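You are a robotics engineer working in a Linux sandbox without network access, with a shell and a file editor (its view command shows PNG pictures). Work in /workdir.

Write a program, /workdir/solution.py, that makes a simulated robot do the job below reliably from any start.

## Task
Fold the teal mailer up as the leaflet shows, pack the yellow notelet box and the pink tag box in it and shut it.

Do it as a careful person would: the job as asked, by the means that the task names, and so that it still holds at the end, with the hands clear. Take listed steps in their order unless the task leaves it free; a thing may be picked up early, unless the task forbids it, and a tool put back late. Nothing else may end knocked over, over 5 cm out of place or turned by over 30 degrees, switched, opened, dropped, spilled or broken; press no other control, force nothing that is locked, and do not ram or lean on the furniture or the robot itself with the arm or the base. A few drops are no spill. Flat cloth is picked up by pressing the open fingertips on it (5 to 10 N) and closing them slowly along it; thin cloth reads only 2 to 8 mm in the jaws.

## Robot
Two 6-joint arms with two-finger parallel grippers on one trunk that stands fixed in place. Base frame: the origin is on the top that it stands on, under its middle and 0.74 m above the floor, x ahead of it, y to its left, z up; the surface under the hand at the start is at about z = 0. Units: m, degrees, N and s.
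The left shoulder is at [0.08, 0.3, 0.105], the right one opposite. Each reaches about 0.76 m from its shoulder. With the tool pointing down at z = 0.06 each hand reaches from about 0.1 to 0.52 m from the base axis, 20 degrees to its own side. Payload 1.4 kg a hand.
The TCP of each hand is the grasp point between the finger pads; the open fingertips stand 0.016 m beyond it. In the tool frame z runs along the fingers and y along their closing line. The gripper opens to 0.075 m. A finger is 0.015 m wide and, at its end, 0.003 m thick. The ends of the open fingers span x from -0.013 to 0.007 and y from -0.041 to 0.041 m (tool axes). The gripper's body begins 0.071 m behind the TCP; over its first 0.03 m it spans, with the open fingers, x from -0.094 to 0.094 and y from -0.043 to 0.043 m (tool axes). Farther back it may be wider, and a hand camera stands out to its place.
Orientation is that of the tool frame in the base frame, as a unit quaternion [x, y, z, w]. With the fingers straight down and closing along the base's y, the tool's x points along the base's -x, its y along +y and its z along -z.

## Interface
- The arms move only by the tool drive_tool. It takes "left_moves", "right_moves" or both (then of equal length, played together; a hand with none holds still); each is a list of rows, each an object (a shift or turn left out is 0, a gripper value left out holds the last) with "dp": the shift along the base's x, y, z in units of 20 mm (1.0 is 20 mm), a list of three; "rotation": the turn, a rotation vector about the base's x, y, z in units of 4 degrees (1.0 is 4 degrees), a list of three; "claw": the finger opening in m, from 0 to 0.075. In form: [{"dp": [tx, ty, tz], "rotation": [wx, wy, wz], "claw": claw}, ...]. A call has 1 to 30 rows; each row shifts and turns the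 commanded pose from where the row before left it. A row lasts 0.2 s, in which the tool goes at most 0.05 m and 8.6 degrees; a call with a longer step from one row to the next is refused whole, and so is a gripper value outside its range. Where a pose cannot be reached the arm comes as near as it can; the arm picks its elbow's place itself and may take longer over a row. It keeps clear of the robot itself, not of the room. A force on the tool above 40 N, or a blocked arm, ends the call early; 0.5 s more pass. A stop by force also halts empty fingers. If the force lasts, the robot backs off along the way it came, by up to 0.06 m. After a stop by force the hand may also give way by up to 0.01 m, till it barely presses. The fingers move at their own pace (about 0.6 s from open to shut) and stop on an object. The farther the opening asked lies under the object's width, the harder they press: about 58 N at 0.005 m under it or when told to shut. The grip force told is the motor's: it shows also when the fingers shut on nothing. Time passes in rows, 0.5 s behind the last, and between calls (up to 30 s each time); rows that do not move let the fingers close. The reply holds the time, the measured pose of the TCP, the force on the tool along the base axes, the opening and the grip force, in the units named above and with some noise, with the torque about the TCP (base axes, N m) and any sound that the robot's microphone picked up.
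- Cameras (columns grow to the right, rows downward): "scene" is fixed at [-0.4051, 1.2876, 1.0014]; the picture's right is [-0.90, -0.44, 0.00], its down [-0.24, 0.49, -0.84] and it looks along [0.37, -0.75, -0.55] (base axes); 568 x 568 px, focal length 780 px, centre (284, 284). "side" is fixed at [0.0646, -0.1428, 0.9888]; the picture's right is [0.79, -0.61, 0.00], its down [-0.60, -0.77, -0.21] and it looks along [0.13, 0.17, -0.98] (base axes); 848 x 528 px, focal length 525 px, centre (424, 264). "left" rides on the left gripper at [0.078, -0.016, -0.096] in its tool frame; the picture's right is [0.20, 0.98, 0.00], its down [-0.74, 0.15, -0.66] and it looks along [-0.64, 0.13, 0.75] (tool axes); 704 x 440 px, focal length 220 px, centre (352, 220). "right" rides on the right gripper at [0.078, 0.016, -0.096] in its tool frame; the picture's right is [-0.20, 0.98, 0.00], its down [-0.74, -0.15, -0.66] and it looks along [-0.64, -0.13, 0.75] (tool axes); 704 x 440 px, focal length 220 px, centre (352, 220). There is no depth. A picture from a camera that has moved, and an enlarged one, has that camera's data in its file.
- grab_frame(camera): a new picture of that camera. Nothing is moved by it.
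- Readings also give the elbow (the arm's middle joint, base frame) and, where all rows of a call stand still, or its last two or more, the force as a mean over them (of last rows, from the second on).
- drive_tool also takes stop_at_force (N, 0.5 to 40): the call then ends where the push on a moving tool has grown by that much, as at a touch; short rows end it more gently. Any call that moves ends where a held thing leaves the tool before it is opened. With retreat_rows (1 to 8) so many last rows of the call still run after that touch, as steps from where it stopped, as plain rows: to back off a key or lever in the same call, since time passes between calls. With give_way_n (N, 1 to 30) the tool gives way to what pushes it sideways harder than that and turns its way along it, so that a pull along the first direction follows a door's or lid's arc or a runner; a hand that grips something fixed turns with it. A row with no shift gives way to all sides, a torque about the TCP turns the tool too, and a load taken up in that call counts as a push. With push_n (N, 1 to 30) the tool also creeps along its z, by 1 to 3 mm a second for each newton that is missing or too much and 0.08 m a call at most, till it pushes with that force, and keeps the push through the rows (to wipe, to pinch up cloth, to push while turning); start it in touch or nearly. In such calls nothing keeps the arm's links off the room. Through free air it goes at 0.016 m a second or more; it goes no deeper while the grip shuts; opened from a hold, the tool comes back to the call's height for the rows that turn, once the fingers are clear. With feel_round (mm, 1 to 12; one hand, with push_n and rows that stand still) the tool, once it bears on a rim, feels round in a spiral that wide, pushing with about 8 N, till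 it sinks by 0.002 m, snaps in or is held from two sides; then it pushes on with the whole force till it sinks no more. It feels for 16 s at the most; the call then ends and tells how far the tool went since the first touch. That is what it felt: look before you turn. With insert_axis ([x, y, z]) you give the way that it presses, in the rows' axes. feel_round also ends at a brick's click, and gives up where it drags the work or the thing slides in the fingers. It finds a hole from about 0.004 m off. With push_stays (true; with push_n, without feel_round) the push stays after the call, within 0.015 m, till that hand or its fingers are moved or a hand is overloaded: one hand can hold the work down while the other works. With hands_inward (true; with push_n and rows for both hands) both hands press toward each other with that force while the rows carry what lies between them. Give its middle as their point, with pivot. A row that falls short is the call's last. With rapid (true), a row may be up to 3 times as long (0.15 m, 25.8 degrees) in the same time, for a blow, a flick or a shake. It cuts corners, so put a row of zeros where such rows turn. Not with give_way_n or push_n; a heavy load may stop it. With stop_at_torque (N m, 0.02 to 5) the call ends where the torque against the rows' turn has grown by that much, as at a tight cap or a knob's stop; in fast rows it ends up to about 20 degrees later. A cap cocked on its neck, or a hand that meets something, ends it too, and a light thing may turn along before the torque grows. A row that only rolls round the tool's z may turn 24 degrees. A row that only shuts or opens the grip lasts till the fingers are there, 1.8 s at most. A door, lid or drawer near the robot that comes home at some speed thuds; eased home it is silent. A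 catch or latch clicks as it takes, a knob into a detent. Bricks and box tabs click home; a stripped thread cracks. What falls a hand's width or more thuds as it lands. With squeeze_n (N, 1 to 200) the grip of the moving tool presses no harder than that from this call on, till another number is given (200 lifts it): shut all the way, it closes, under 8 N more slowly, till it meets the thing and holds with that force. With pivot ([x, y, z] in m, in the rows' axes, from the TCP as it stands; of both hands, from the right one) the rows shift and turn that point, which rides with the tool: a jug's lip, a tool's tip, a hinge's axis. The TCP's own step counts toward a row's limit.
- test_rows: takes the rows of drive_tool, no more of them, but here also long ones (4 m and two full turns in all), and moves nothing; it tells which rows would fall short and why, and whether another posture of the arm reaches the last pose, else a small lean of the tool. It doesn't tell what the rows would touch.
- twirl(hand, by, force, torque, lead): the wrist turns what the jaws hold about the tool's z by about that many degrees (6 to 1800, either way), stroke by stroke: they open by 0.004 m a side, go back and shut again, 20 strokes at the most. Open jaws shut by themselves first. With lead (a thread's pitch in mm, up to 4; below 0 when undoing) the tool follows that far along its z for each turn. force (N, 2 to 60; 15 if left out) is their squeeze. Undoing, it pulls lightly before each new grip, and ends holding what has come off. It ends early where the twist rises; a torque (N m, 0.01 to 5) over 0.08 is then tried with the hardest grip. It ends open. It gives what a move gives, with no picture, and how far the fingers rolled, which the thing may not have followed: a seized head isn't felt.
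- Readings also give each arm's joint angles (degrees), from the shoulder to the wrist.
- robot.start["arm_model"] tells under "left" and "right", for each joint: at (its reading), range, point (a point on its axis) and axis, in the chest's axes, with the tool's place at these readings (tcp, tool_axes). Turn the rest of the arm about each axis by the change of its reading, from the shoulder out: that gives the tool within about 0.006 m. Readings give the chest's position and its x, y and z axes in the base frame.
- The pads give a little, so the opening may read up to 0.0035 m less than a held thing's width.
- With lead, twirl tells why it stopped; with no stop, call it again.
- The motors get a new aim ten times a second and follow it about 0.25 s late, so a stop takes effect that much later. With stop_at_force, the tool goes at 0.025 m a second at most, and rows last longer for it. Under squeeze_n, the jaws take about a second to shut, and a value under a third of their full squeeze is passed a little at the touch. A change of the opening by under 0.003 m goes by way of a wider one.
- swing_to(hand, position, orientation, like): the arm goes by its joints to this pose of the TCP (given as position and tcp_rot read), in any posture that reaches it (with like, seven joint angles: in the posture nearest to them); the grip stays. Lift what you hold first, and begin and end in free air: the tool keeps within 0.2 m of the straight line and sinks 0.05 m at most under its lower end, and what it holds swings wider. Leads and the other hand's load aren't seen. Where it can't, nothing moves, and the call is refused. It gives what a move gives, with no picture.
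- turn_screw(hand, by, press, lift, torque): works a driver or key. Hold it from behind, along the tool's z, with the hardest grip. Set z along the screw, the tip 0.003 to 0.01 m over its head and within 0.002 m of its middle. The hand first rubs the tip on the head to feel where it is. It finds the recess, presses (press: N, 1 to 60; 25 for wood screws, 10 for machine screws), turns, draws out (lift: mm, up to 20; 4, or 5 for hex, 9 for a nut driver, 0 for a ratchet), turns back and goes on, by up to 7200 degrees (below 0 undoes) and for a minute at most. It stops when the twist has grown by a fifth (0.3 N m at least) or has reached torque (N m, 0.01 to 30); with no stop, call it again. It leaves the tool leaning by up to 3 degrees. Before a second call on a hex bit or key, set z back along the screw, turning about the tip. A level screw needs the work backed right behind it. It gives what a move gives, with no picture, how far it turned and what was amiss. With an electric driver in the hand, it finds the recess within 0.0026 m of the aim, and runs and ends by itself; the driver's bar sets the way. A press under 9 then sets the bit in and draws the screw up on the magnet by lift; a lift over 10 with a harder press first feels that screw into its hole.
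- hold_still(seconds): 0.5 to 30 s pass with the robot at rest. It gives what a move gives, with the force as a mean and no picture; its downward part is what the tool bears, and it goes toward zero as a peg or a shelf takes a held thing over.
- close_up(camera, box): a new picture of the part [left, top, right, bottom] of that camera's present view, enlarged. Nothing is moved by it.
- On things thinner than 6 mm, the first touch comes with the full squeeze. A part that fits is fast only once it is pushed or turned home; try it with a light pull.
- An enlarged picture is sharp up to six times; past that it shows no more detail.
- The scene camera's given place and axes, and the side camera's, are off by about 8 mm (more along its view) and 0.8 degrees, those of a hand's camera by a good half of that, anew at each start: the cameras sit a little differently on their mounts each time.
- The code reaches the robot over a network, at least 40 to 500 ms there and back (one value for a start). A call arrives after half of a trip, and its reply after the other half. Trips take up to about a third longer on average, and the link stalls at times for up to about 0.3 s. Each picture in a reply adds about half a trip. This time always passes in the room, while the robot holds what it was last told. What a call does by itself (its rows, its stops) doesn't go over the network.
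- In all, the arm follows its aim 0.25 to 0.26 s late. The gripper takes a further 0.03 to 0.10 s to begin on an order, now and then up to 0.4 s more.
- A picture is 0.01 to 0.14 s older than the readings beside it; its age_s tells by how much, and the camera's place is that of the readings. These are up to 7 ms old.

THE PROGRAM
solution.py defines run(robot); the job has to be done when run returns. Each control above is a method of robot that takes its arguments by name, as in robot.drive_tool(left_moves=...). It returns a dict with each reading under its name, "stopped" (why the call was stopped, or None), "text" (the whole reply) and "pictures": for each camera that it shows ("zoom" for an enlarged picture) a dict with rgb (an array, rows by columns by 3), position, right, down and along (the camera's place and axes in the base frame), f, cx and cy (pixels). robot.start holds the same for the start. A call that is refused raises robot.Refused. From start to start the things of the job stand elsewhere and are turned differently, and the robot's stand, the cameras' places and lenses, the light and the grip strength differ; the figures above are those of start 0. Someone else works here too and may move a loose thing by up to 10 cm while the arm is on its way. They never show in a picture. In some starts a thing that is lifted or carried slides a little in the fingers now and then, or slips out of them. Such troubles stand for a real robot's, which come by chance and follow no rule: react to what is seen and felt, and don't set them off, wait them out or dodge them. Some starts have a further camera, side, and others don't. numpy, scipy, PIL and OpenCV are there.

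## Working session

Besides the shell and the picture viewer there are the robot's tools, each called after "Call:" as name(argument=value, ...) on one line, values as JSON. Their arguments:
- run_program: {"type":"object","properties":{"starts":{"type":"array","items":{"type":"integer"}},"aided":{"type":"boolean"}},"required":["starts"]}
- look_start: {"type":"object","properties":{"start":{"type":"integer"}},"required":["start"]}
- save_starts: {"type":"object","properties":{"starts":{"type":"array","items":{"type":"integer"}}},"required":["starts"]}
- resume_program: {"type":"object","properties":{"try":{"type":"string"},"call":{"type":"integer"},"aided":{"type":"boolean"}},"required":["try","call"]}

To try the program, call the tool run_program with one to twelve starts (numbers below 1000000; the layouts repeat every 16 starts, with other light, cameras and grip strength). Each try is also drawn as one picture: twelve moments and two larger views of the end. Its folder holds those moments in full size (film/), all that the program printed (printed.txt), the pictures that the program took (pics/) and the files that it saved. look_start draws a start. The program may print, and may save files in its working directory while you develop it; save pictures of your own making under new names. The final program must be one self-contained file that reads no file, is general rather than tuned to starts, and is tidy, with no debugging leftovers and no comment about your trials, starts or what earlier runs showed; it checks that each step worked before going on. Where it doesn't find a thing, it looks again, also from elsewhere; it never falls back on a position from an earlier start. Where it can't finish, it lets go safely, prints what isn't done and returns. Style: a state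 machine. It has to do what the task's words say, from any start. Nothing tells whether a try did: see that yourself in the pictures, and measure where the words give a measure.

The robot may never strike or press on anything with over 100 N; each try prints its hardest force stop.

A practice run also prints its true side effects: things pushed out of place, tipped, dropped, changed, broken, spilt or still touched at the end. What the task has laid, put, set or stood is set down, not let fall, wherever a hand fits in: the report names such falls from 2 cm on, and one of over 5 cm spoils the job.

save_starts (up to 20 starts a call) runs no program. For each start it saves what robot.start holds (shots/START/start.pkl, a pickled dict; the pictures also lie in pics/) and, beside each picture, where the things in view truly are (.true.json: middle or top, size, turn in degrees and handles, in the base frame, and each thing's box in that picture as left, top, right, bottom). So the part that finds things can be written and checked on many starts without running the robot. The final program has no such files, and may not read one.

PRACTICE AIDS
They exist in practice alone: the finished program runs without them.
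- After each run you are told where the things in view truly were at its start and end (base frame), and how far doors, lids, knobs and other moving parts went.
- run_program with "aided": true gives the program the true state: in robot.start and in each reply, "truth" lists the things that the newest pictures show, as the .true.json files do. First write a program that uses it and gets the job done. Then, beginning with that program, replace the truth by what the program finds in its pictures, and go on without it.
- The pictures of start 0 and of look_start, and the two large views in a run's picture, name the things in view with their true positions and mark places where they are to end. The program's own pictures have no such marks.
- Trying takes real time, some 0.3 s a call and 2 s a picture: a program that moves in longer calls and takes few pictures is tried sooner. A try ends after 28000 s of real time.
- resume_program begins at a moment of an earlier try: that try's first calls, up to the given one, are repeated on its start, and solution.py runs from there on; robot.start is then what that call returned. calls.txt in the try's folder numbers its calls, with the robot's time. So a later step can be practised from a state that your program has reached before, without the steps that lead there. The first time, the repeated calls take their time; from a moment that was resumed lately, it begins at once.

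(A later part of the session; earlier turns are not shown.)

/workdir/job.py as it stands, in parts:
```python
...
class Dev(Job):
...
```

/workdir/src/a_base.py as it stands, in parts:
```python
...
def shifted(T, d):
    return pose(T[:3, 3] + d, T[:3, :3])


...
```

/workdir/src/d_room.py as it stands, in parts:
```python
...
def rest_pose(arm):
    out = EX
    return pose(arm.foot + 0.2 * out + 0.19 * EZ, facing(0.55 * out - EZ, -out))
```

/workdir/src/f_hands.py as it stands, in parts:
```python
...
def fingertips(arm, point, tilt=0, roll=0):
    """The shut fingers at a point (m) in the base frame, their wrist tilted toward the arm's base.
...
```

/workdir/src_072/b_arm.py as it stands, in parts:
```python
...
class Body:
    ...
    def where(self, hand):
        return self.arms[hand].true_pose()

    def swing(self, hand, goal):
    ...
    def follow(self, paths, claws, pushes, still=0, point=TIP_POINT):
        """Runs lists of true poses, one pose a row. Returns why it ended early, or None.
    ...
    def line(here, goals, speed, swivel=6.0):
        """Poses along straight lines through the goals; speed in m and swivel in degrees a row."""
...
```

```bash
cd /workdir; cat runs/073_start56/log.txt | cut -c1-260 | grep -v "^kept\|^==\|LOOK"; cat runs/073_start56/printed.txt | cut -c1-300 | tail -5; cat job.py | head -120
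```

```text
48s found |  B -0,0,-0
228s calibrated [9, 11] |  B -0,0,0
228s goal 0.180 table [[-0.32, -0.53], [0.33, 0.41]] ['leaflet', 'prop', 'pink tag box', 'yellow notelet box'] |  B -0,0,0
265s box seen True off [-3. -1. -1.] |  B -0,0,-0
265s left room 20 tilt 0 lean False |  B -0,0,-0
272s grasp 0.0437 |  B -0,0,-0 t309,-153,5
278s over 0.0437 |  B -0,0,0 t372,-228,33
282s down |  B -0,0,0 t373,-224,4
287s room for 4 shoves, leaving 0.03 |  B -0,0,0
287s room right pin [-60. -30.] tip [-165.  -58.] by -30 (15, -90) |  B -0,0,0
318s set |  B -0,0,-0 t-159,-70,-3
321s pushed -8 |  B 1,-6,-6 t-172,-44,-2
326s right hand out of reach, approached as far as the arm can: row 1 (row 1: the arm would meet the robot's body; short by 0.036 m and 6.0 degrees) |  B 5,-20,-21
right hand out of reach, approached as far as the arm can: row 1 (row 1: the arm would meet the robot's body; short by 0.036 m and 6.0 degrees)
328s travel room -2 |  B 35,-20,-19 t-15,-28,2
    334s {'stopped in row 25 (left hand)': 'the force on the tool passed its limit at 40 N (the readings are from after the stop); the commanded pose is now th
334s stopped in row 25 (left hand): the force on the tool passed its limit at 40 N (the readings are from after the stop); the commanded pose is now the measured one |  B 103,-110,-15
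356s fit 51/439 [] |  B 103,-110,-15
356s fit 564/594 [] |  B 103,-110,-15
359s room for 2 shoves, leaving 0.09 |  B -0,-0,-0
359s room right pin [ 0. 90.] tip [-165.   58.] by 85 (35, 90) |  B -0,-0,-0
376s set |  B -3,-2,0 t-171,70,-2
385s pushed 79 |  B 90,58,77 t1,-72,-4
387s pushed 84 |  B 91,66,82 t14,-71,-3
391s shoved |  B -15,-3,-2 t-13,94,48
414s fit 535/560 [] |  B -15,-3,-2
416s room for 2 shoves, leaving 0.07 |  B -1,-0,-0
416s room left pin [-110.   85.] tip [-142.  -82.] by 45 (35, -90) |  B -1,-0,-0
432s set |  B -1,-0,0 t-152,-79,-4
436s pushed 36 |  B 31,76,34 t-39,-65,-2
438s pushed 46 |  B 31,101,44 t-14,-50,-1
442s shoved |  B -1,-6,-3 t-110,89,46
470s fit 509/536 [] |  B -1,-6,-3
472s room for 1 shoves, leaving 0.07 |  B -0,-0,-0
472s room left pin [-60. -30.] tip [-190.   57.] by 45 (15, -90) |  B -0,-0,-0
479s travel room -2 |  B -0,-0,-0 t-297,-129,173
485s set |  B -0,-0,-0 t-181,66,-4
489s pushed 31 |  B -23,14,25 t-224,-23,-3
491s pushed 48 |  B -35,20,41 t-216,-70,-2
495s shoved |  B -6,-15,-7 t-65,-27,46
523s fit 644/660 [] |  B -6,-15,-7
END ['the front wall is not folded', 'the back wall is not folded', 'the left front ear is not folded', 'the left back ear is not folded', 'the left outer wall is not folded', 'the right front ear is not folded', 'the right back ear is not folded', 'the right 
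survey clear bring bring bring bring bring | missing ['the front wall is not folded', 'the back wall is not folded', 'the left front ear is not folded', 'the left back ear is not folded', 'the left outer wall is not folded', 'the right front ear is not folded', 'the right back ear is not folded', 't
from lab import *
class Dev(Job):
    TRUTH=True; G=np.eye(4); nrec=0
    def __init__(s,robot,state=None):
        s.T={}; s.last={}
        if state is None: super().__init__(robot)
        else:
            S=pickle.load(open(state if state.startswith('/') else f'/workdir/runs/{state}','rb')); b,S=restore(robot,S)
            s.robot=robot; s.body=b; s.room=Room(b); s.room.plates=S['plates']; s.__dict__.update(S['own'])
        take=s.body.take
        def spy(r):
            odd={k:v for k,v in r.items() if not k.startswith(('left','right','chest')) and k not in ('clock','text','stopped','pictures','truth','stops so far')}
            if odd: print('   ',f"{r['clock']:.0f}s",str(odd)[:150])
            return take(r)
        s.body.take=spy
        s.grab(robot.start)
    def grab(s,reply):
        if 'truth' not in reply: return
        T=truth(reply); s.T.update(T); s.seen=set(T)
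        if 'mailer' in T:
            m=T['mailer']; y0=np.radians(m['yaw']); s.tilt=m['tilt']; y=y0
            P=[(PANELS[k].pivot[:2],T[k]['pivot'][:2]) for k in ('front wall','back wall','left outer wall','right outer wall') if k in T]+[((0,0),m['centre'][:2])]
            if len(P)>2 and m['tilt']<2:
                a,c=np.array(P).transpose(1,0,2); a0=a-a.mean(0); c0=c-c.mean(0)
                y=np.arctan2((a0[:,0]*c0[:,1]-a0[:,1]*c0[:,0]).sum(),(a0*c0).sum()); y=y0+np.clip((y-y0+np.pi)%(2*np.pi)-np.pi,-.009,.009)
            s.Bt=flat_pose(*m['centre'][:2],y)
    def true_folds(s): return {k:v['now'] for k,v in s.T.items() if 'now' in v}
    def calibrate(s,views,place):
        n=super().calibrate(views,place)
        if s.T: s.grab(s.body.reply); s.G=s.place@inverse(s.Bt)
        return n
    def snap(s,half=0.16,p=(0,0,0.04),cam=None):
        cam=cam or ('side' if 'side' in s.samples else 'scene'); c=s.samples[cam][0]; X=carry(inverse(camera_pose(c)),carry(s.place,p)); u,v=project(c,X); h=c['f']*half/X[2]; H,W=c['rgb'].shape[:2]
        r=s.robot.close_up(camera=cam,box=[max(0,int(u-h*1.2)),max(0,int(v-h)),min(W,int(u+h*1.2)),min(H,int(v+h))]); s.grab(r)
    def mailer_views(s,*a,**k):
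        V=super().mailer_views(*a,**k); s.nrec+=1; W=[]
        if s.T: s.snap(.2); s.fresh=set(s.seen)
        for v in V: w=dict(v.__dict__); w.pop('layers'); w['hand']=v.arm.hand; w.pop('arm'); W.append(w)
        cams=[w['hand'] for w in W]
        pickle.dump(dict(views=W,cams=cams,whites=[white_point(s.samples[c]) for c in cams],tag=[getattr(s,'state','')],true=s.G@s.Bt if s.T else None,tf=s.true_folds(),fresh=getattr(s,'fresh',()),place=s.place,folds=dict(s.folds),measured=s.measured,plates=s.room.plates),open(f'look{s.nrec:02d}.pkl','wb'))
        return V
    def view(s,camera):
        robot=s.body.robot
        class R:
            def grab_frame(_,**kw): r=robot.grab_frame(**kw); s.grab(r); return r
        s.body.robot=R()
        try: return super().view(camera)
        finally: s.body.robot=robot
    def look(s,*a,**k):
        V=super().look(*a,**k); tf=s.true_folds()
        if s.T: s.note('LOOK err '+' '.join(f'{short(n)}{s.folds[n]-v:+.0f}' for n,v in tf.items() if abs(s.folds[n]-v)>4 and n in s.fresh),fresh=False)
        else: s.note('LOOK '+' '.join(f'{short(n)}{v:.0f}' for n,v in s.folds.items() if abs(v)>4)+f' at {s.place[0,3]*1000:.0f},{s.place[1,3]*1000:.0f},{np.degrees(yaw_of(s.place)):.0f}')
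        return V
    def sync(s): s.place=s.G@s.Bt; s.folds.update(s.true_folds())
    QUIET=()
    def note(s,t,h=None,fresh=True):
        if t.startswith(s.QUIET): return
        if not s.T: return print(f"{s.body.reply['clock']:.0f}s",t)
        if fresh: s.grab(s.body.reply)
        d=inverse(s.place)@s.G@s.Bt
        f={short(k):round(v) for k,v in s.true_folds().items()}
        f={k:v for k,v in f.items() if abs(s.last.get(k,0)-v)>2}; s.last.update(f)
        print(f"{s.body.reply['clock']:.0f}s",t,'|',' '.join(f'{k}{v}' for k,v in f.items()),f'B {d[0,3]*1000:.0f},{d[1,3]*1000:.0f},{np.degrees(yaw_of(d)):.0f}'+(f' tilt{s.tilt}' if s.tilt else ''),*(('t%.0f,%.0f,%.0f'%tuple(s.tip(h)),) if h else ()))
    def keep(s,name='state.pkl'):
        s.body.fixed=None; s.wait(0.5); keep(s.body,name,plates=s.room.plates,own={k:v for k,v in s.__dict__.items() if k not in ('robot','body','room') and not callable(v)}); print('kept',name,s.body.reply['clock'])
    def go(s,state,until=None):
        "runs states, log to a file"
        import traceback
        out=sys.stdout; sys.stdout=open('log.txt','a',buffering=1); state=getattr(s,state); seq=[]
        try:
            while state and state.__name__!=until:
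                name=state.__name__
                if name!='assess':
                    s.state=name; print('==',name); s.keep(f'{name}{s.tries[name]+1}.pkl'); seq.append(name)
                state=s.attempt(state)
            if not state: s.free_hands()
            print('END',s.missing()); print(' '.join(seq),'| missing',s.missing(),file=out)
        except Exception as e: traceback.print_exc(file=sys.stdout); print(name,'FAILED',repr(e)[:200],file=out)
        finally: sys.stdout=out
def short(k): return ''.join(w[0] for w in k.split())+('t' if k.endswith('top') else 'g' if k.endswith('wing') else '')
```

```bash
cd /workdir; cat src/g_walls.py src/h_sides.py
```

```text
# ---------------------------------------------------------------- flaps and walls

HOLD = 14.0                                  # N with which a hand holds the card down
BITE = 6.0                                   # N with which a finger bears on an edge to lift it
LIFTED = 16                                  # degrees from which a finger gets under a flap
ROOMY = 0.02                                 # a gap beyond which more is no better
WORK_PLACE = flat_pose(0.25, 0, -np.pi / 2)
TALL = ("lid", "tuck flap", wing_name(-1), wing_name(1))
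HAND_AT = dict(zip(SIDES, HANDS))


class Flap:
    """A panel's fold at one place along it, as the panel that bears it stands. Its measures are in mm."""

    def __init__(self, name, along, length, folds=None):
        panel = PANELS[name]
        T = panel_poses(folds or {})[panel.parent]
        self.name, self.length = name, length
        self.out, self.up = T[:3, :3] @ np.cross(EZ, panel.axis), T[:3, 2]
        self.side = int(np.sign(self.out[0]))
        self.fold = carry(T, panel.pivot * (1, 1, 0) + along * MM * np.abs(panel.axis)) / MM

    def radial(self, angle):
        return self.out * cos(angle) + self.up * sin(angle)

    def point(self, angle, radius):
        return self.fold + radius * self.radial(angle)

    def pad(self, angle, radius, roll):
        """The open jaws, the outer pad at the flap's edge."""
        return at(self.point(angle, radius), tool(self.side, 7, 0, roll), self.out, 0.06)

    def sweep(self, steps, orient, count=4):
        """Poses and forces of the shut fingers, from rows of angle, share of the length, force and a setting."""
        steps = between(steps, count)
        return ([at(self.point(a, share * self.length), orient(setting)) for a, share, _, setting in steps],
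                [force * self.radial(a + 90) for a, _, force, _ in steps])

    def plough(self, roll, lean=0, under=0, count=4):
        """Goes under the flap's lifted edge and folds it right over."""
        return self.sweep([(14 - under, 1.3, 0, 25), (2 - under, 1.25, 0, 25), (5 - under, 0.92, 1, 25),
                           (20, 0.8, 2, 25), (45, 0.82, 2, 22), (70, 0.85, 2, 18), (95, 0.75, 2, 14),
                           (120, 0.72, 2, 12), (145, 0.72, 3, 10), (168, 0.72, 3, 10)],
                          lambda tilt: tool(self.side, tilt, lean, roll), count)


class Walls(Eyes):
    """Raises the front and back walls and folds their ears in."""

    def lift_edge(self, hand, flap, roll, top):
        """Bears on a flat flap's edge with a pad and takes it up by friction."""
        def pad(angle, radius, z):
            return shifted(flap.pad(angle, radius, roll), z * MM * EZ)

        def reached():
            return self.tip(hand, flap.out) - flap.fold

        self.press(hand, pad(0, flap.length + 9, -2), 2, 0.06)
        self.trace(hand, [pad(0, flap.length + d, -1) for d in (6, 4, 2, 0, 0, 0)], still=1,
                   push=np.outer([0.3, 0.5, 0.7, 0.9, 1, 1], -BITE * flap.out) - EZ)
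        radius, table = reached() @ flap.out, reached()[2]
        self.note(f"seat {radius:.1f} {table:.1f}", hand)
        angles = np.r_[0, 1, 2:12:2, 12:top:3, top]
        self.trace(hand, [pad(a, radius, table) for a in angles], still=1,
                   push=[min(2, 0.6 + a / 3) * flap.radial(a + 90) - BITE * flap.radial(a - 5) for a in angles])
        self.note("lifted", hand)
        self.trace(hand, [pad(a, radius + 4, table) for a in np.linspace(top, 25, 6)] + [pad(25, radius + 25, 0)] * 2)

    def fold_over(self, hand, flap, sweep, seconds):
        """Pushes a flap over, holds it there and lets it spring back."""
        poses, forces = sweep
        self.trace(hand, poses, push=forces)
        self.wait(seconds)
        self.note("over", hand)
        self.trace(hand, poses[:len(poses) // 2:-2])

    def handle_plan(self):
        """The back ear that is easiest to fold as the blank lies: the room, its side, the hand's roll and the hold."""
        plans = [(UNREACHABLE, 0, 0, None)]
        for side, roll in [(side, roll) for side in SIDES for roll in (90, -90)]:
            hand, flap = HAND_AT[side], Flap(ear_name(side, 1), 80, 52)
            parts = [self.stances(hand, [flap.pad(0, 61, roll)], 0.06),
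                     self.stances(hand, [flap.pad(a, 52, roll) for a in (0, 70)], 0.06, -BITE * flap.out),
                     self.stances(hand, flap.plough(roll, count=1)[0], 0, -2 * flap.out),
                     self.stances(hand, [self.ear_grip(side, 155, 0)], 0.05)]
            if None in parts:
                continue
            taken = sum(parts, [])
            holds = [at((-side * u, 82, 2), tool(-side, tilt, 0, twist)) for u in (70, 45) for tilt in (0, 15, 30)
                     for twist in (90, -90, 0)]
            hold, room = best_of(holds, lambda T: min(ROOMY, self.room.gap(
                self.stances(partner(hand), [T], 0, -HOLD * EZ), self.things(), taken)))
            plans.append((min(room, self.room.gap(taken, self.things())), side, roll, hold))
        return max(plans, key=lambda plan: plan[0])

    def fold_handle(self):
        room, side, roll, hold = self.handle_plan()
        self.note(f"plan {side} {roll} room {room * 1000:.0f}")
        if room < 0:
            raise Trouble("the hands have no room at the back ears")
        hand = HAND_AT[side]
        flap = Flap(ear_name(side, 1), 80, 52)
        self.rest(hand)
        self.press(partner(hand), hold, HOLD, 0.0)
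        sweep = flap.plough(roll)
        if self.folds[flap.name] > LIFTED:
            self.travel(hand, sweep[0][0], 0.0)
        else:
            self.lift_edge(hand, flap, roll, 70)
            self.slide(hand, sweep[0][0], claw=0.0, still=2)
        self.folds[flap.name] = 95
        self.fold_over(hand, flap, sweep, 1)
        self.leave(hand, (side * 8, 0, 35))
        self.leave(partner(hand))

    def ear_grip(self, side, way, wall, ear=90):
        """The pinch on a back ear, at these angles of the wall and the ear."""
        name = ear_name(side, 1)
        G = grip_on(side * (100 if way > 145 else 115), 86, 90 - side * (way - 90), -side)
        return panel_poses({name: ear, "back wall": wall})[name] @ G

    def holds(self, hand, layers):
        """Whether the jaws have that many layers of card between them."""
        return -2.3 < self.body.arms[hand].width / MM - layers * CARD < 3

    def pinch(self, hand, T, opening=0.05, layers=1, ways=None):
        """Comes to a pose along the fingers, or by other shifts (mm) from it, and shuts them on the card."""
        first, *others = [shifted(T, way * MM) for way in np.array(ways or [-60 * T[:3, 2]])]
        self.travel(hand, first, opening)
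        self.slide(hand, *others, T, still=1)
        self.trace(hand, [T] * 5, np.linspace(0.8 * opening, 0, 5), still=2)
        self.note(f"grip {self.body.arms[hand].width}", hand)
        if not self.holds(hand, layers):
            raise Trouble(f"the {hand} hand missed the card")
        self.body.arms[hand].needs = 0.0007

    def let_go(self, hand, opening=0.04):
        self.leave(hand, -60 * self.here(hand)[:3, 2], claw=opening)

    def drag(self, hand, G, goal):
        """Takes the mailer to a place by the grip G."""
        places = self.body.line(self.place, [goal], 0.01, 3)
        self.trace(hand, [inverse(self.place) @ place @ G for place in places], still=1)
        self.place = goal

    def raise_walls(self, hand, side):
        """By the back ear, raises the back wall and tips the floor up against the held front wall."""
        def grip(wall, floor=0):
            return about("front wall", -floor) @ self.ear_grip(side, 155, wall - floor)

        self.pinch(hand, grip(self.folds["back wall"]))
        self.trace(hand, [grip(a) for a in np.linspace(self.folds["back wall"], 40, 11)], push=-3 * EZ)
        self.note("raised", hand)
        self.drag(hand, grip(40), WORK_PLACE)
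        self.note("dragged", hand)
        other = partner(hand)
        self.trace(hand, [grip(a) for a in (37, 34, 31, 30)], push=-4 * EZ)
        self.folds["back wall"] = 30
        flap = Flap(ear_name(-side, 1), 84, 52, self.folds)
        if self.folds[flap.name] < FOLDED:
            sweep = flap.plough(90, 15, 11)
            self.travel(other, sweep[0][0], 0.0)
            self.folds[flap.name] = 95
            self.fold_over(other, flap, sweep, 1)
            self.withdraw(other, (-side * 15, -20, 35))
        self.note("second ear", hand)
        self.trace(hand, [grip(a) for a in (33, 36, 40)], push=-3 * EZ)
        if self.folds["front wall"] >= LIFTED:
            self.folds["back wall"] = self.measured["back wall"]
            return
        self.press(other, at((-side * 100, -92, 2), tool(-side, 15, 20, -35)), HOLD, 0.0)
        self.trace(hand, [grip(max(40, a + 15), a) for a in np.arange(0, 76, 2.5)], push=-2 * EZ)
        self.note("tipped", hand)
        self.wait(12)
        self.trace(hand, [grip(a + 15 + (72 - a) * 0.8, a) for a in np.arange(72, 38, -3)])
        self.folds.update({"floor": 39, "front wall": 39, "back wall": 41})
        self.leave(other, (0, -12, 35))
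        self.trace(hand, [grip(80, a) for a in np.arange(36, -1, -3)], push=-4 * EZ)
        self.note("down", hand)
        self.wait(10)
        self.trace(hand, [grip(a) for a in range(80, 43, -4)], push=-2 * EZ)
        self.folds.update({"floor": 0, "front wall": 27, "back wall": 42})

    def hold_floor(self, side, u=38, v=0):
        """The hand of that side stands on the floor with both fingers."""
        self.press(HAND_AT[side], at((side * u, v, 2), tool(side, 25)), 18, 0.04, 0.05)

    def crease_front(self, side):
        """Folds the front wall so far over that it stays upright."""
        hand, flap = HAND_AT[side], Flap("front wall", side * 58, 58)
        sweep = flap.sweep([(22, 1.35, 0, 0), (12, 1.2, 0, 0), (18, 0.9, 1, 0), (50, 0.85, 2, 0.2), (75, 0.8, 3, 0.45),
                            (100, 0.78, 3, 0.7), (122, 0.78, 4, 0.9), (141, 0.78, 4, 1)],
                           lambda s: tool(side, 14 + 17 * s, 22 - 7 * s, 5 - 30 * s))
        self.travel(hand, sweep[0][0], 0.0)
        self.folds.update({"front wall": 88, ear_name(-1, -1): -14, ear_name(1, -1): -14})
        self.fold_over(hand, flap, sweep, 20)
        self.withdraw(hand, (0, -12, 35))

    def fold_front_ear(self, side):
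        """Pushes low down, where the wall does not give way."""
        hand, flap = HAND_AT[side], Flap(ear_name(side, -1), -69, 52, self.folds)
        sweep = flap.sweep([(-50, 0.9, 0, -10), (-20, 0.75, 0, 0), (10, 0.75, 1, 10), (40, 0.75, 1, 40), (70, 0.75, 1, 70),
                            (100, 0.75, 1, 100), (130, 0.75, 1, 130), (150, 0.75, 1, 150)],
                           lambda a: tool(side, np.interp(a, (15, 70), (2, 28)), np.interp(a, (10, 130), (43, 0)), 85))
        self.travel(hand, sweep[0][0], 0.0)
        self.folds.update({"front wall": 84, flap.name: 93})
        self.fold_over(hand, flap, sweep, 3)
        self.withdraw(hand, (side * 15, 0, 5), (side * 15, 0, 50))

    def nudge_front(self, side):
        """Stands the front wall up again after the ears have pulled it outward."""
        hand, flap = HAND_AT[side], Flap("front wall", side * 50, 58)
        sweep = flap.sweep([(45, 1.2, 0, 0), (40, 0.95, 0, 0), (55, 0.8, 0, 0), (75, 0.75, 1, 0), (92, 0.75, 1.5, 0)],
                           lambda _: tool(side, 24, 24, -10))
        self.travel(hand, sweep[0][0], 0.0)
        self.fold_over(hand, flap, sweep, 3)
        self.folds["front wall"] = 88
        self.withdraw(hand, (0, -12, 0), (0, -5, 35))


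# ---------------------------------------------------------------- side walls

def rocked(side, angle):
    """The motion that lifts this side of the mailer about the other side's lower edge."""
    pivot = -side * SIDE_FOLD * MM * EX
    R = turn(EY, -side * angle)
    return pose(pivot - R @ pivot, R)


def wall_grip(side, inward=0.0, z=17):
    """The jaws astride a side wall, leaning so that the palm is just over it."""
    return at((side * (85 - inward), 28, z), tool(side, 0, 51, 90))


class Sides(Walls):
    """Rolls the side strips over the ears."""

    def hold_back_wall(self, side):
        """By its ear on this side, stands the back wall up and bears on the floor. Returns the grip."""
        hand, wall = HAND_AT[side], self.folds["back wall"]
        self.pinch(hand, self.ear_grip(side, 135, wall))
        angles = np.r_[np.arange(wall, 86, 3), 86, 86, 86]
        grips = [self.ear_grip(side, 135, a, np.interp(a, (wall, 86), (90, 87))) for a in angles]
        self.trace(hand, grips, push=np.outer(np.interp(angles, (wall, 86), (3, 6)), -EZ))
        self.folds["back wall"] = 88
        return grips[-1]

    def hold_side_wall(self, side):
        """Pinches a finished side wall. Returns the grip."""
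        grip = wall_grip(side, z=15)
        self.pinch(HAND_AT[side], grip, 0.034, 3, [(0, -35, 70), (0, -20, 35)])
        return grip

    def roll_path(self, side, count=4):
        """Poses, openings and forces with which one finger rolls the strip over and the other comes to back it."""
        outer, top, inner = strip_names(side)
        sprung = np.array([self.folds[name] for name in (outer, top, inner)]) * (self.folds[outer] > LIFTED)
        poses, claws, forces = [], [], []
        # the angles of the outer wall, its top and the inner wall, the way out along it, tilt, opening and force
        for angle, rim, liner, reach, tilt, claw, force in between(
                [(5, 0, 0, 195, 42, 0, 0), (18, 3, 3, 195, 42, 0, 1), (40, 7, 6, 190, 38, 0, 1), (65, 7, 6, 186, 28, 10, 1),
                 (88, 10, 8, 182, 28, 45, 2), (92, 30, 10, 180, 28, 55, 3), (92, 75, 10, 184, 28, 58, 2),
                 (92, 95, 20, 189, 24, 58, 3), (92, 95, 40, 194, 14, 48, 2), (91, 93, 56, 200, 3, 39, 1)], count):
            angle, rim, liner = np.maximum((angle, rim, liner), sprung)
            T = panel_poses({outer: angle, top: rim, inner: liner})[inner]
            lean = np.interp(angle, (15, 85), (-8, 50))
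            point = carry(T, np.array([side * reach, np.interp(angle, (15, 85), (5, 26)), 0]) * MM) / MM
            poses.append(at(point, tool(side, tilt, lean, 90), -side * EX, claw * MM))
            claws.append(claw * MM)
            forces.append(force * T[:3, 2])
        return poses, claws, forces

    def get_under(self, side, grip):
        """The other hand rocks the mailer by its grip, so that a finger gets under the flat strip."""
        hand, holder = HAND_AT[side], HAND_AT[-side]
        self.travel(hand, at((side * 228, 5, 14), tool(side, 30, -8, 90)), 0.0)
        self.trace(holder, [rocked(side, a) @ grip for a in (2, 4, 6, 8, 10, 10)], push=-2 * EZ)
        self.note("rocked", holder)
        self.slide(hand, at((side * 195, 5, 10), tool(side, 42, -8, 90)), speed=0.01)
        self.trace(holder, [rocked(side, a) @ grip for a in (8, 6, 4, 2, 0, 0)], push=np.outer((2, 3, 4, 5, 7, 7), -EZ))
        self.note("under", hand)

    def roll_strip(self, side, grip, release):
        """Rolls the strip over while the other hand holds the mailer, and presses it until its tabs click."""
        hand, clicks = HAND_AT[side], self.body.clicks
        poses, claws, forces = self.roll_path(side)
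        if self.folds[strip_names(side)[0]] > LIFTED:
            self.travel(hand, shifted(poses[0], (side * 0.025, 0, 0.01)), 0.0)
            self.slide(hand, poses[0], speed=0.008)
        else:
            self.get_under(side, grip)
        self.folds.update(rolled_folds(side))
        self.trace(hand, poses[:28], claws[:28], forces[:28])
        self.note("curled", hand)
        release()
        self.note("released", hand)
        openings = np.array([36, 34, 28, 22, 16, 10, 4, 0])
        self.trace(hand, poses[28:] + [wall_grip(side, max(0, w - 10) / 2) for w in openings],
                     np.r_[claws[28:], openings * MM], np.r_[forces[28:], np.zeros((len(openings), 3))], still=3)
        self.note(f"shut {self.body.arms[hand].width}", hand)
        if not self.holds(hand, 3):
            raise Trouble(f"the {SIDE_NAME[side]} strip did not roll over the ears")
        snug = self.body.arms[hand].width + 0.0007
        for force in (25, 28, 30):
            if self.body.clicks > clicks:
                break
            self.trace(hand, [wall_grip(side)] * 5, [0.013] * 2 + [snug] * 3)
            self.trace(hand, [wall_grip(side, z=z) for z in (15, 13, 11, 9, 9, 9, 9, 9)], still=2, point=PALM_EDGE,
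                       push=np.outer((0.1, 0.2, 0.3, 0.4, 0.6, 0.8, 1, 1), -force * EZ))
            self.note(f"pressed {self.body.arms[hand].width}", hand)
        self.trace(hand, [wall_grip(side, z=13)] * 3)

    def leave_wall(self, side):
        self.leave(HAND_AT[side], (0, -20, 35), (0, -15, 35), claw=0.034)
```

```bash
cd /workdir; ls runs/073_start56; grep -n "out of reach" -r runs/073_start56/*.txt | cut -c1-700 | head; grep -n "32[0-9]\.\|33[0-9]\." runs/073_start56/calls.txt | cut -c1-200
```

```text
bring1.pkl
bring2.pkl
bring3.pkl
bring4.pkl
bring5.pkl
calls.txt
clear1.pkl
film
film.png
log.txt
look01.pkl
look02.pkl
look03.pkl
look04.pkl
pics
printed.txt
solution.py
survey1.pkl
runs/073_start56/log.txt:19:326s right hand out of reach, approached as far as the arm can: row 1 (row 1: the arm would meet the robot's body; short by 0.036 m and 6.0 degrees) |  B 5,-20,-21
runs/073_start56/log.txt:20:right hand out of reach, approached as far as the arm can: row 1 (row 1: the arm would meet the robot's body; short by 0.036 m and 6.0 degrees)
117:117 321.0 s drive_tool
118:118 322.7 s drive_tool
119:119 323.6 s drive_tool
120:120 324.7 s drive_tool
121:121 325.6 s drive_tool
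122:122 328.1 s drive_tool
123:123 334.1 s drive_tool
124:124 335.3 s swing_to
125:125 337.9 s drive_tool
126:126 339.7 s drive_tool
```

```bash
cd /workdir; cat > solution.py <<'E'
import sys; sys.path.insert(0,'/workdir')
from job import *
def run(robot):
    j=Dev(robot); b=j.body
    for h in HANDS:
        a=b.arms[h]; b.swing(h,rest_pose(a))
    j.place=np.eye(4)
    L=fingertips(b.arms['left'],np.array([0.3,0.12,0])); R=fingertips(b.arms['right'],np.array([0.3,-0.12,0]))
    for h,T in (('left',L),('right',R)):
        b.follow({h:b.line(b.where(h),[shifted(T,0.03*EZ),T],0.02)},{h:0},{})
        b.follow({h:[T]*4},{},{h:-10*EZ})
    def show(r,t):
        print(t,[ (np.round(r[h+'_position'],3).tolist(),r[h+'_contact_force']) for h in HANDS],{k:v for k,v in r.items() if 'reach' in k or k=='stopped'})
    show(robot.hold_still(seconds=1),'pressed')
    r=robot.drive_tool(right_moves=[{'dp':[0,0.75,0]}]*20,left_moves=[{'dp':[0.05,0,0]}]*20); show(r,'drive'); print(r['text'][:1500])
    show(robot.hold_still(seconds=1),'after')
    r=robot.drive_tool(right_moves=[{'dp':[0,0,0]}]*3,left_moves=[{'dp':[0,0,0]}]*3); show(r,'zero')
    r=robot.drive_tool(right_moves=[{'dp':[0,0.75,0]}]*2); show(r,'again')
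    r=robot.drive_tool(right_moves=[{'dp':[0,0,0.5]}]*3,left_moves=[{'dp':[0,0,0.5]}]*3); show(r,'up30')
E
```

```text
(no output)
```

Call:
run_program(starts=[0], aided=true)

```text
start 0: the program ran to its end; ended at 20 s after 12 calls; force stops 0; side effects: none; picture: runs/074_start0/film.png
truly, at the start (base frame, m): teal mailer middle [0.135, 0.119, 0.002], turned -82.0 degrees; yellow notelet box middle [0.249, 0.361, 0.009], turned -37.0 degrees; teal mailer inside top [0.139, 0.12, 0.003], turned -82.0 degrees; pink tag box middle [0.207, -0.167, 0.009], turned -45.0 degrees; teal mailer left lid wing middle [0.291, 0.239, 0.002], turned to 0.0 degrees (shut 90.0, open 0.0); teal mailer tuck flap middle [0.382, 0.152, 0.002], turned to -0.0 degrees (shut 90.0, open 0.0); teal mailer lid middle [0.303, 0.141, 0.002], turned to -0.0 degrees (shut 90.0, open 0.0); teal mailer left back ear middle [0.204, 0.239, 0.002], turned to 0.0 degrees (shut 90.0, open 0.0); mailer leaflet middle [0.577, 0.103, 0.133], turned -78.0 degrees; teal mailer back wall middle [0.22, 0.13, 0.002], turned to -0.0 degrees (shut 90.0, open 0.0); teal mailer right lid wing middle [0.317, 0.044, 0.002], turned to 0.0 degrees (shut 90.0, open 0.0); teal mailer left wall top middle [0.115, 0.268, 0.002], turned to 0.0 degrees (shut 90.0, open 0.0); teal mailer left outer wall middle [0.119, 0.236, 0.002], turned to -0.0 degrees (shut 90.0, open 0.0); teal mailer left inner wall middle [0.111, 0.299, 0.002], turned to 0.0 degrees (shut 90.0, open 0.0); teal mailer right back ear middle [0.233, 0.021, 0.002], turned to 0.0 degrees (shut 90.0, open 0.0); teal mailer right inner wall middle [0.159, -0.061, 0.002], turned to 0.0 degrees (shut 90.0, open 0.0)
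truly, at the end (base frame, m): teal mailer middle [0.135, 0.119, 0.002], turned -82.0 degrees; yellow notelet box middle [0.249, 0.361, 0.009], turned -37.0 degrees; teal mailer inside top [0.139, 0.12, 0.003], turned -82.0 degrees; pink tag box middle [0.207, -0.167, 0.009], turned -45.0 degrees; teal mailer lid middle [0.303, 0.141, 0.002], turned to 0.0 degrees (shut 90.0, open 0.0); teal mailer right lid wing middle [0.317, 0.044, 0.002], turned to 0.1 degrees (shut 90.0, open 0.0); teal mailer back wall middle [0.22, 0.13, 0.002], turned to -0.0 degrees (shut 90.0, open 0.0); teal mailer tuck flap middle [0.382, 0.152, 0.002], turned to 0.0 degrees (shut 90.0, open 0.0); teal mailer right back ear middle [0.233, 0.021, 0.002], turned to 0.1 degrees (shut 90.0, open 0.0); teal mailer left lid wing middle [0.291, 0.239, 0.002], turned to 0.1 degrees (shut 90.0, open 0.0); teal mailer left back ear middle [0.204, 0.239, 0.002], turned to 0.0 degrees (shut 90.0, open 0.0); teal mailer right inner wall middle [0.159, -0.061, 0.002], turned to -0.0 degrees (shut 90.0, open 0.0); teal mailer right wall top middle [0.154, -0.029, 0.002], turned to -0.0 degrees (shut 90.0, open 0.0); teal mailer right outer wall middle [0.15, 0.003, 0.002], turned to 0.0 degrees (shut 90.0, open 0.0); teal mailer left outer wall middle [0.119, 0.236, 0.002], turned to -0.0 degrees (shut 90.0, open 0.0); teal mailer left wall top middle [0.115, 0.268, 0.002], turned to -0.0 degrees (shut 90.0, open 0.0)
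truly, parts that move: teal mailer left lid wing turns from 90 (shut) to 0 (open) degrees: 0 at the start, 0 to 0.1 on the way, 0.1 at the end; teal mailer tuck flap turns from 90 (shut) to 0 (open) degrees: -0 at the start, -0 to -0 on the way, 0 at the end; teal mailer lid turns from 90 (shut) to 0 (open) degrees: -0 at the start, -0 to -0 on the way, 0 at the end; teal mailer left back ear turns from 90 (shut) to 0 (open) degrees: 0 at the start, 0 to 0 on the way, 0 at the end; teal mailer back wall turns from 90 (shut) to 0 (open) degrees: -0 at the start, -0 to -0 on the way, -0 at the end; teal mailer right lid wing turns from 90 (shut) to 0 (open) degrees: 0 at the start, 0 to 0.1 on the way, 0.1 at the end; teal mailer left wall top turns from 90 (shut) to 0 (open) degrees: 0 at the start, 0 to 0 on the way, -0 at the end; teal mailer left outer wall turns from 90 (shut) to 0 (open) degrees: -0 at the start, -0 to -0 on the way, -0 at the end
pressed [([0.295, 0.123, 0.019], [0.4, -1.6, 18.5]), ([0.295, -0.122, 0.016], [-4.7, -0.3, 8.8])] {'stopped': None}
drive [([0.296, 0.123, 0.019], [-2.0, -0.5, 17.6]), ([0.294, -0.117, 0.016], [-3.2, -5.4, 8.5])] {'stopped': None, 'right hand out of reach, approached as far as the arm can': 'row 3 (row 3: the arm would meet the other arm; short by 0.014 m and 0.0 degrees)'}
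clock: 15.0
left_position: [0.2955, 0.1234, 0.0188]
left_tcp_rot: [0.306, 0.952, 0.002, -0.006]
left_contact_force: [-2.0, -0.5, 17.6]
left_torque: [-0.01, 0.02, -0.01]
left_grip_width: 0.0002
left_grasp_force: 41.9
left_joint angles: [36.8, 19.5, 0.0, 106.5, 54.7, 90.0, 1.1]
left_elbow: [0.1459, 0.237, 0.3556]
right_position: [0.2937, -0.1171, 0.0157]
right_tcp_rot: [-0.304, 0.952, -0.039, -0.027]
right_contact_force: [-3.2, -5.4, 8.5]
right_torque: [-0.01, -0.07, 0.07]
right_grip_width: 0.0
right_grasp_force: 41.5
right_joint angles: [39.2, 23.6, 0.0, 102.3, 58.7, 93.0, 3.9]
right_elbow: [0.1578, -0.2219, 0.347]
right hand out of reach, approached as far as the arm can: row 3 (row 3: the arm would meet the other arm; short by 0.014 m and 0.0 degrees)
left joints allow a turn about the tool's z of: [0.0, -120.0]
right joints allow a turn about the tool's z of: [110.0, 0.0]
chest position: [-0.0, -0.0001, 0.1051]
chest axes: [[1.0, 0.0, 0.0003], [0.0, 1.0, 0.0], [-0.0003, 0.0, 1.0]]
after [([0.296, 0.123, 0.019], [-1.6, 0.6, 17.8]), ([0.294, -0.117, 0.016], [-2.5, -4.6, 8.5])] {'stopped': None}
zero [([0.296, 0.123, 0.019], [-1.5, -0.5, 17.3]), ([0.294, -0.117, 0.016], [-3.4, -4.9, 8.5])] {'stopped': None}
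again [([0.296, 0.123, 0.019], [-2.1, -0.1, 17.3]), ([0.294, -0.117, 0.016], [-2.7, -6.1, 8.1])] {'stopped': None, 'right hand out of reach, approached as far as the arm can': 'row 1 (row 1: the arm would meet the other arm; short by 0.014 m and 0.0 degrees)'}
up30 [([0.297, 0.124, 0.02], [-2.0, 1.7, -0.8]), ([0.31, -0.095, 0.024], [-0.8, -0.9, -0.6])] {'stopped': None}
```

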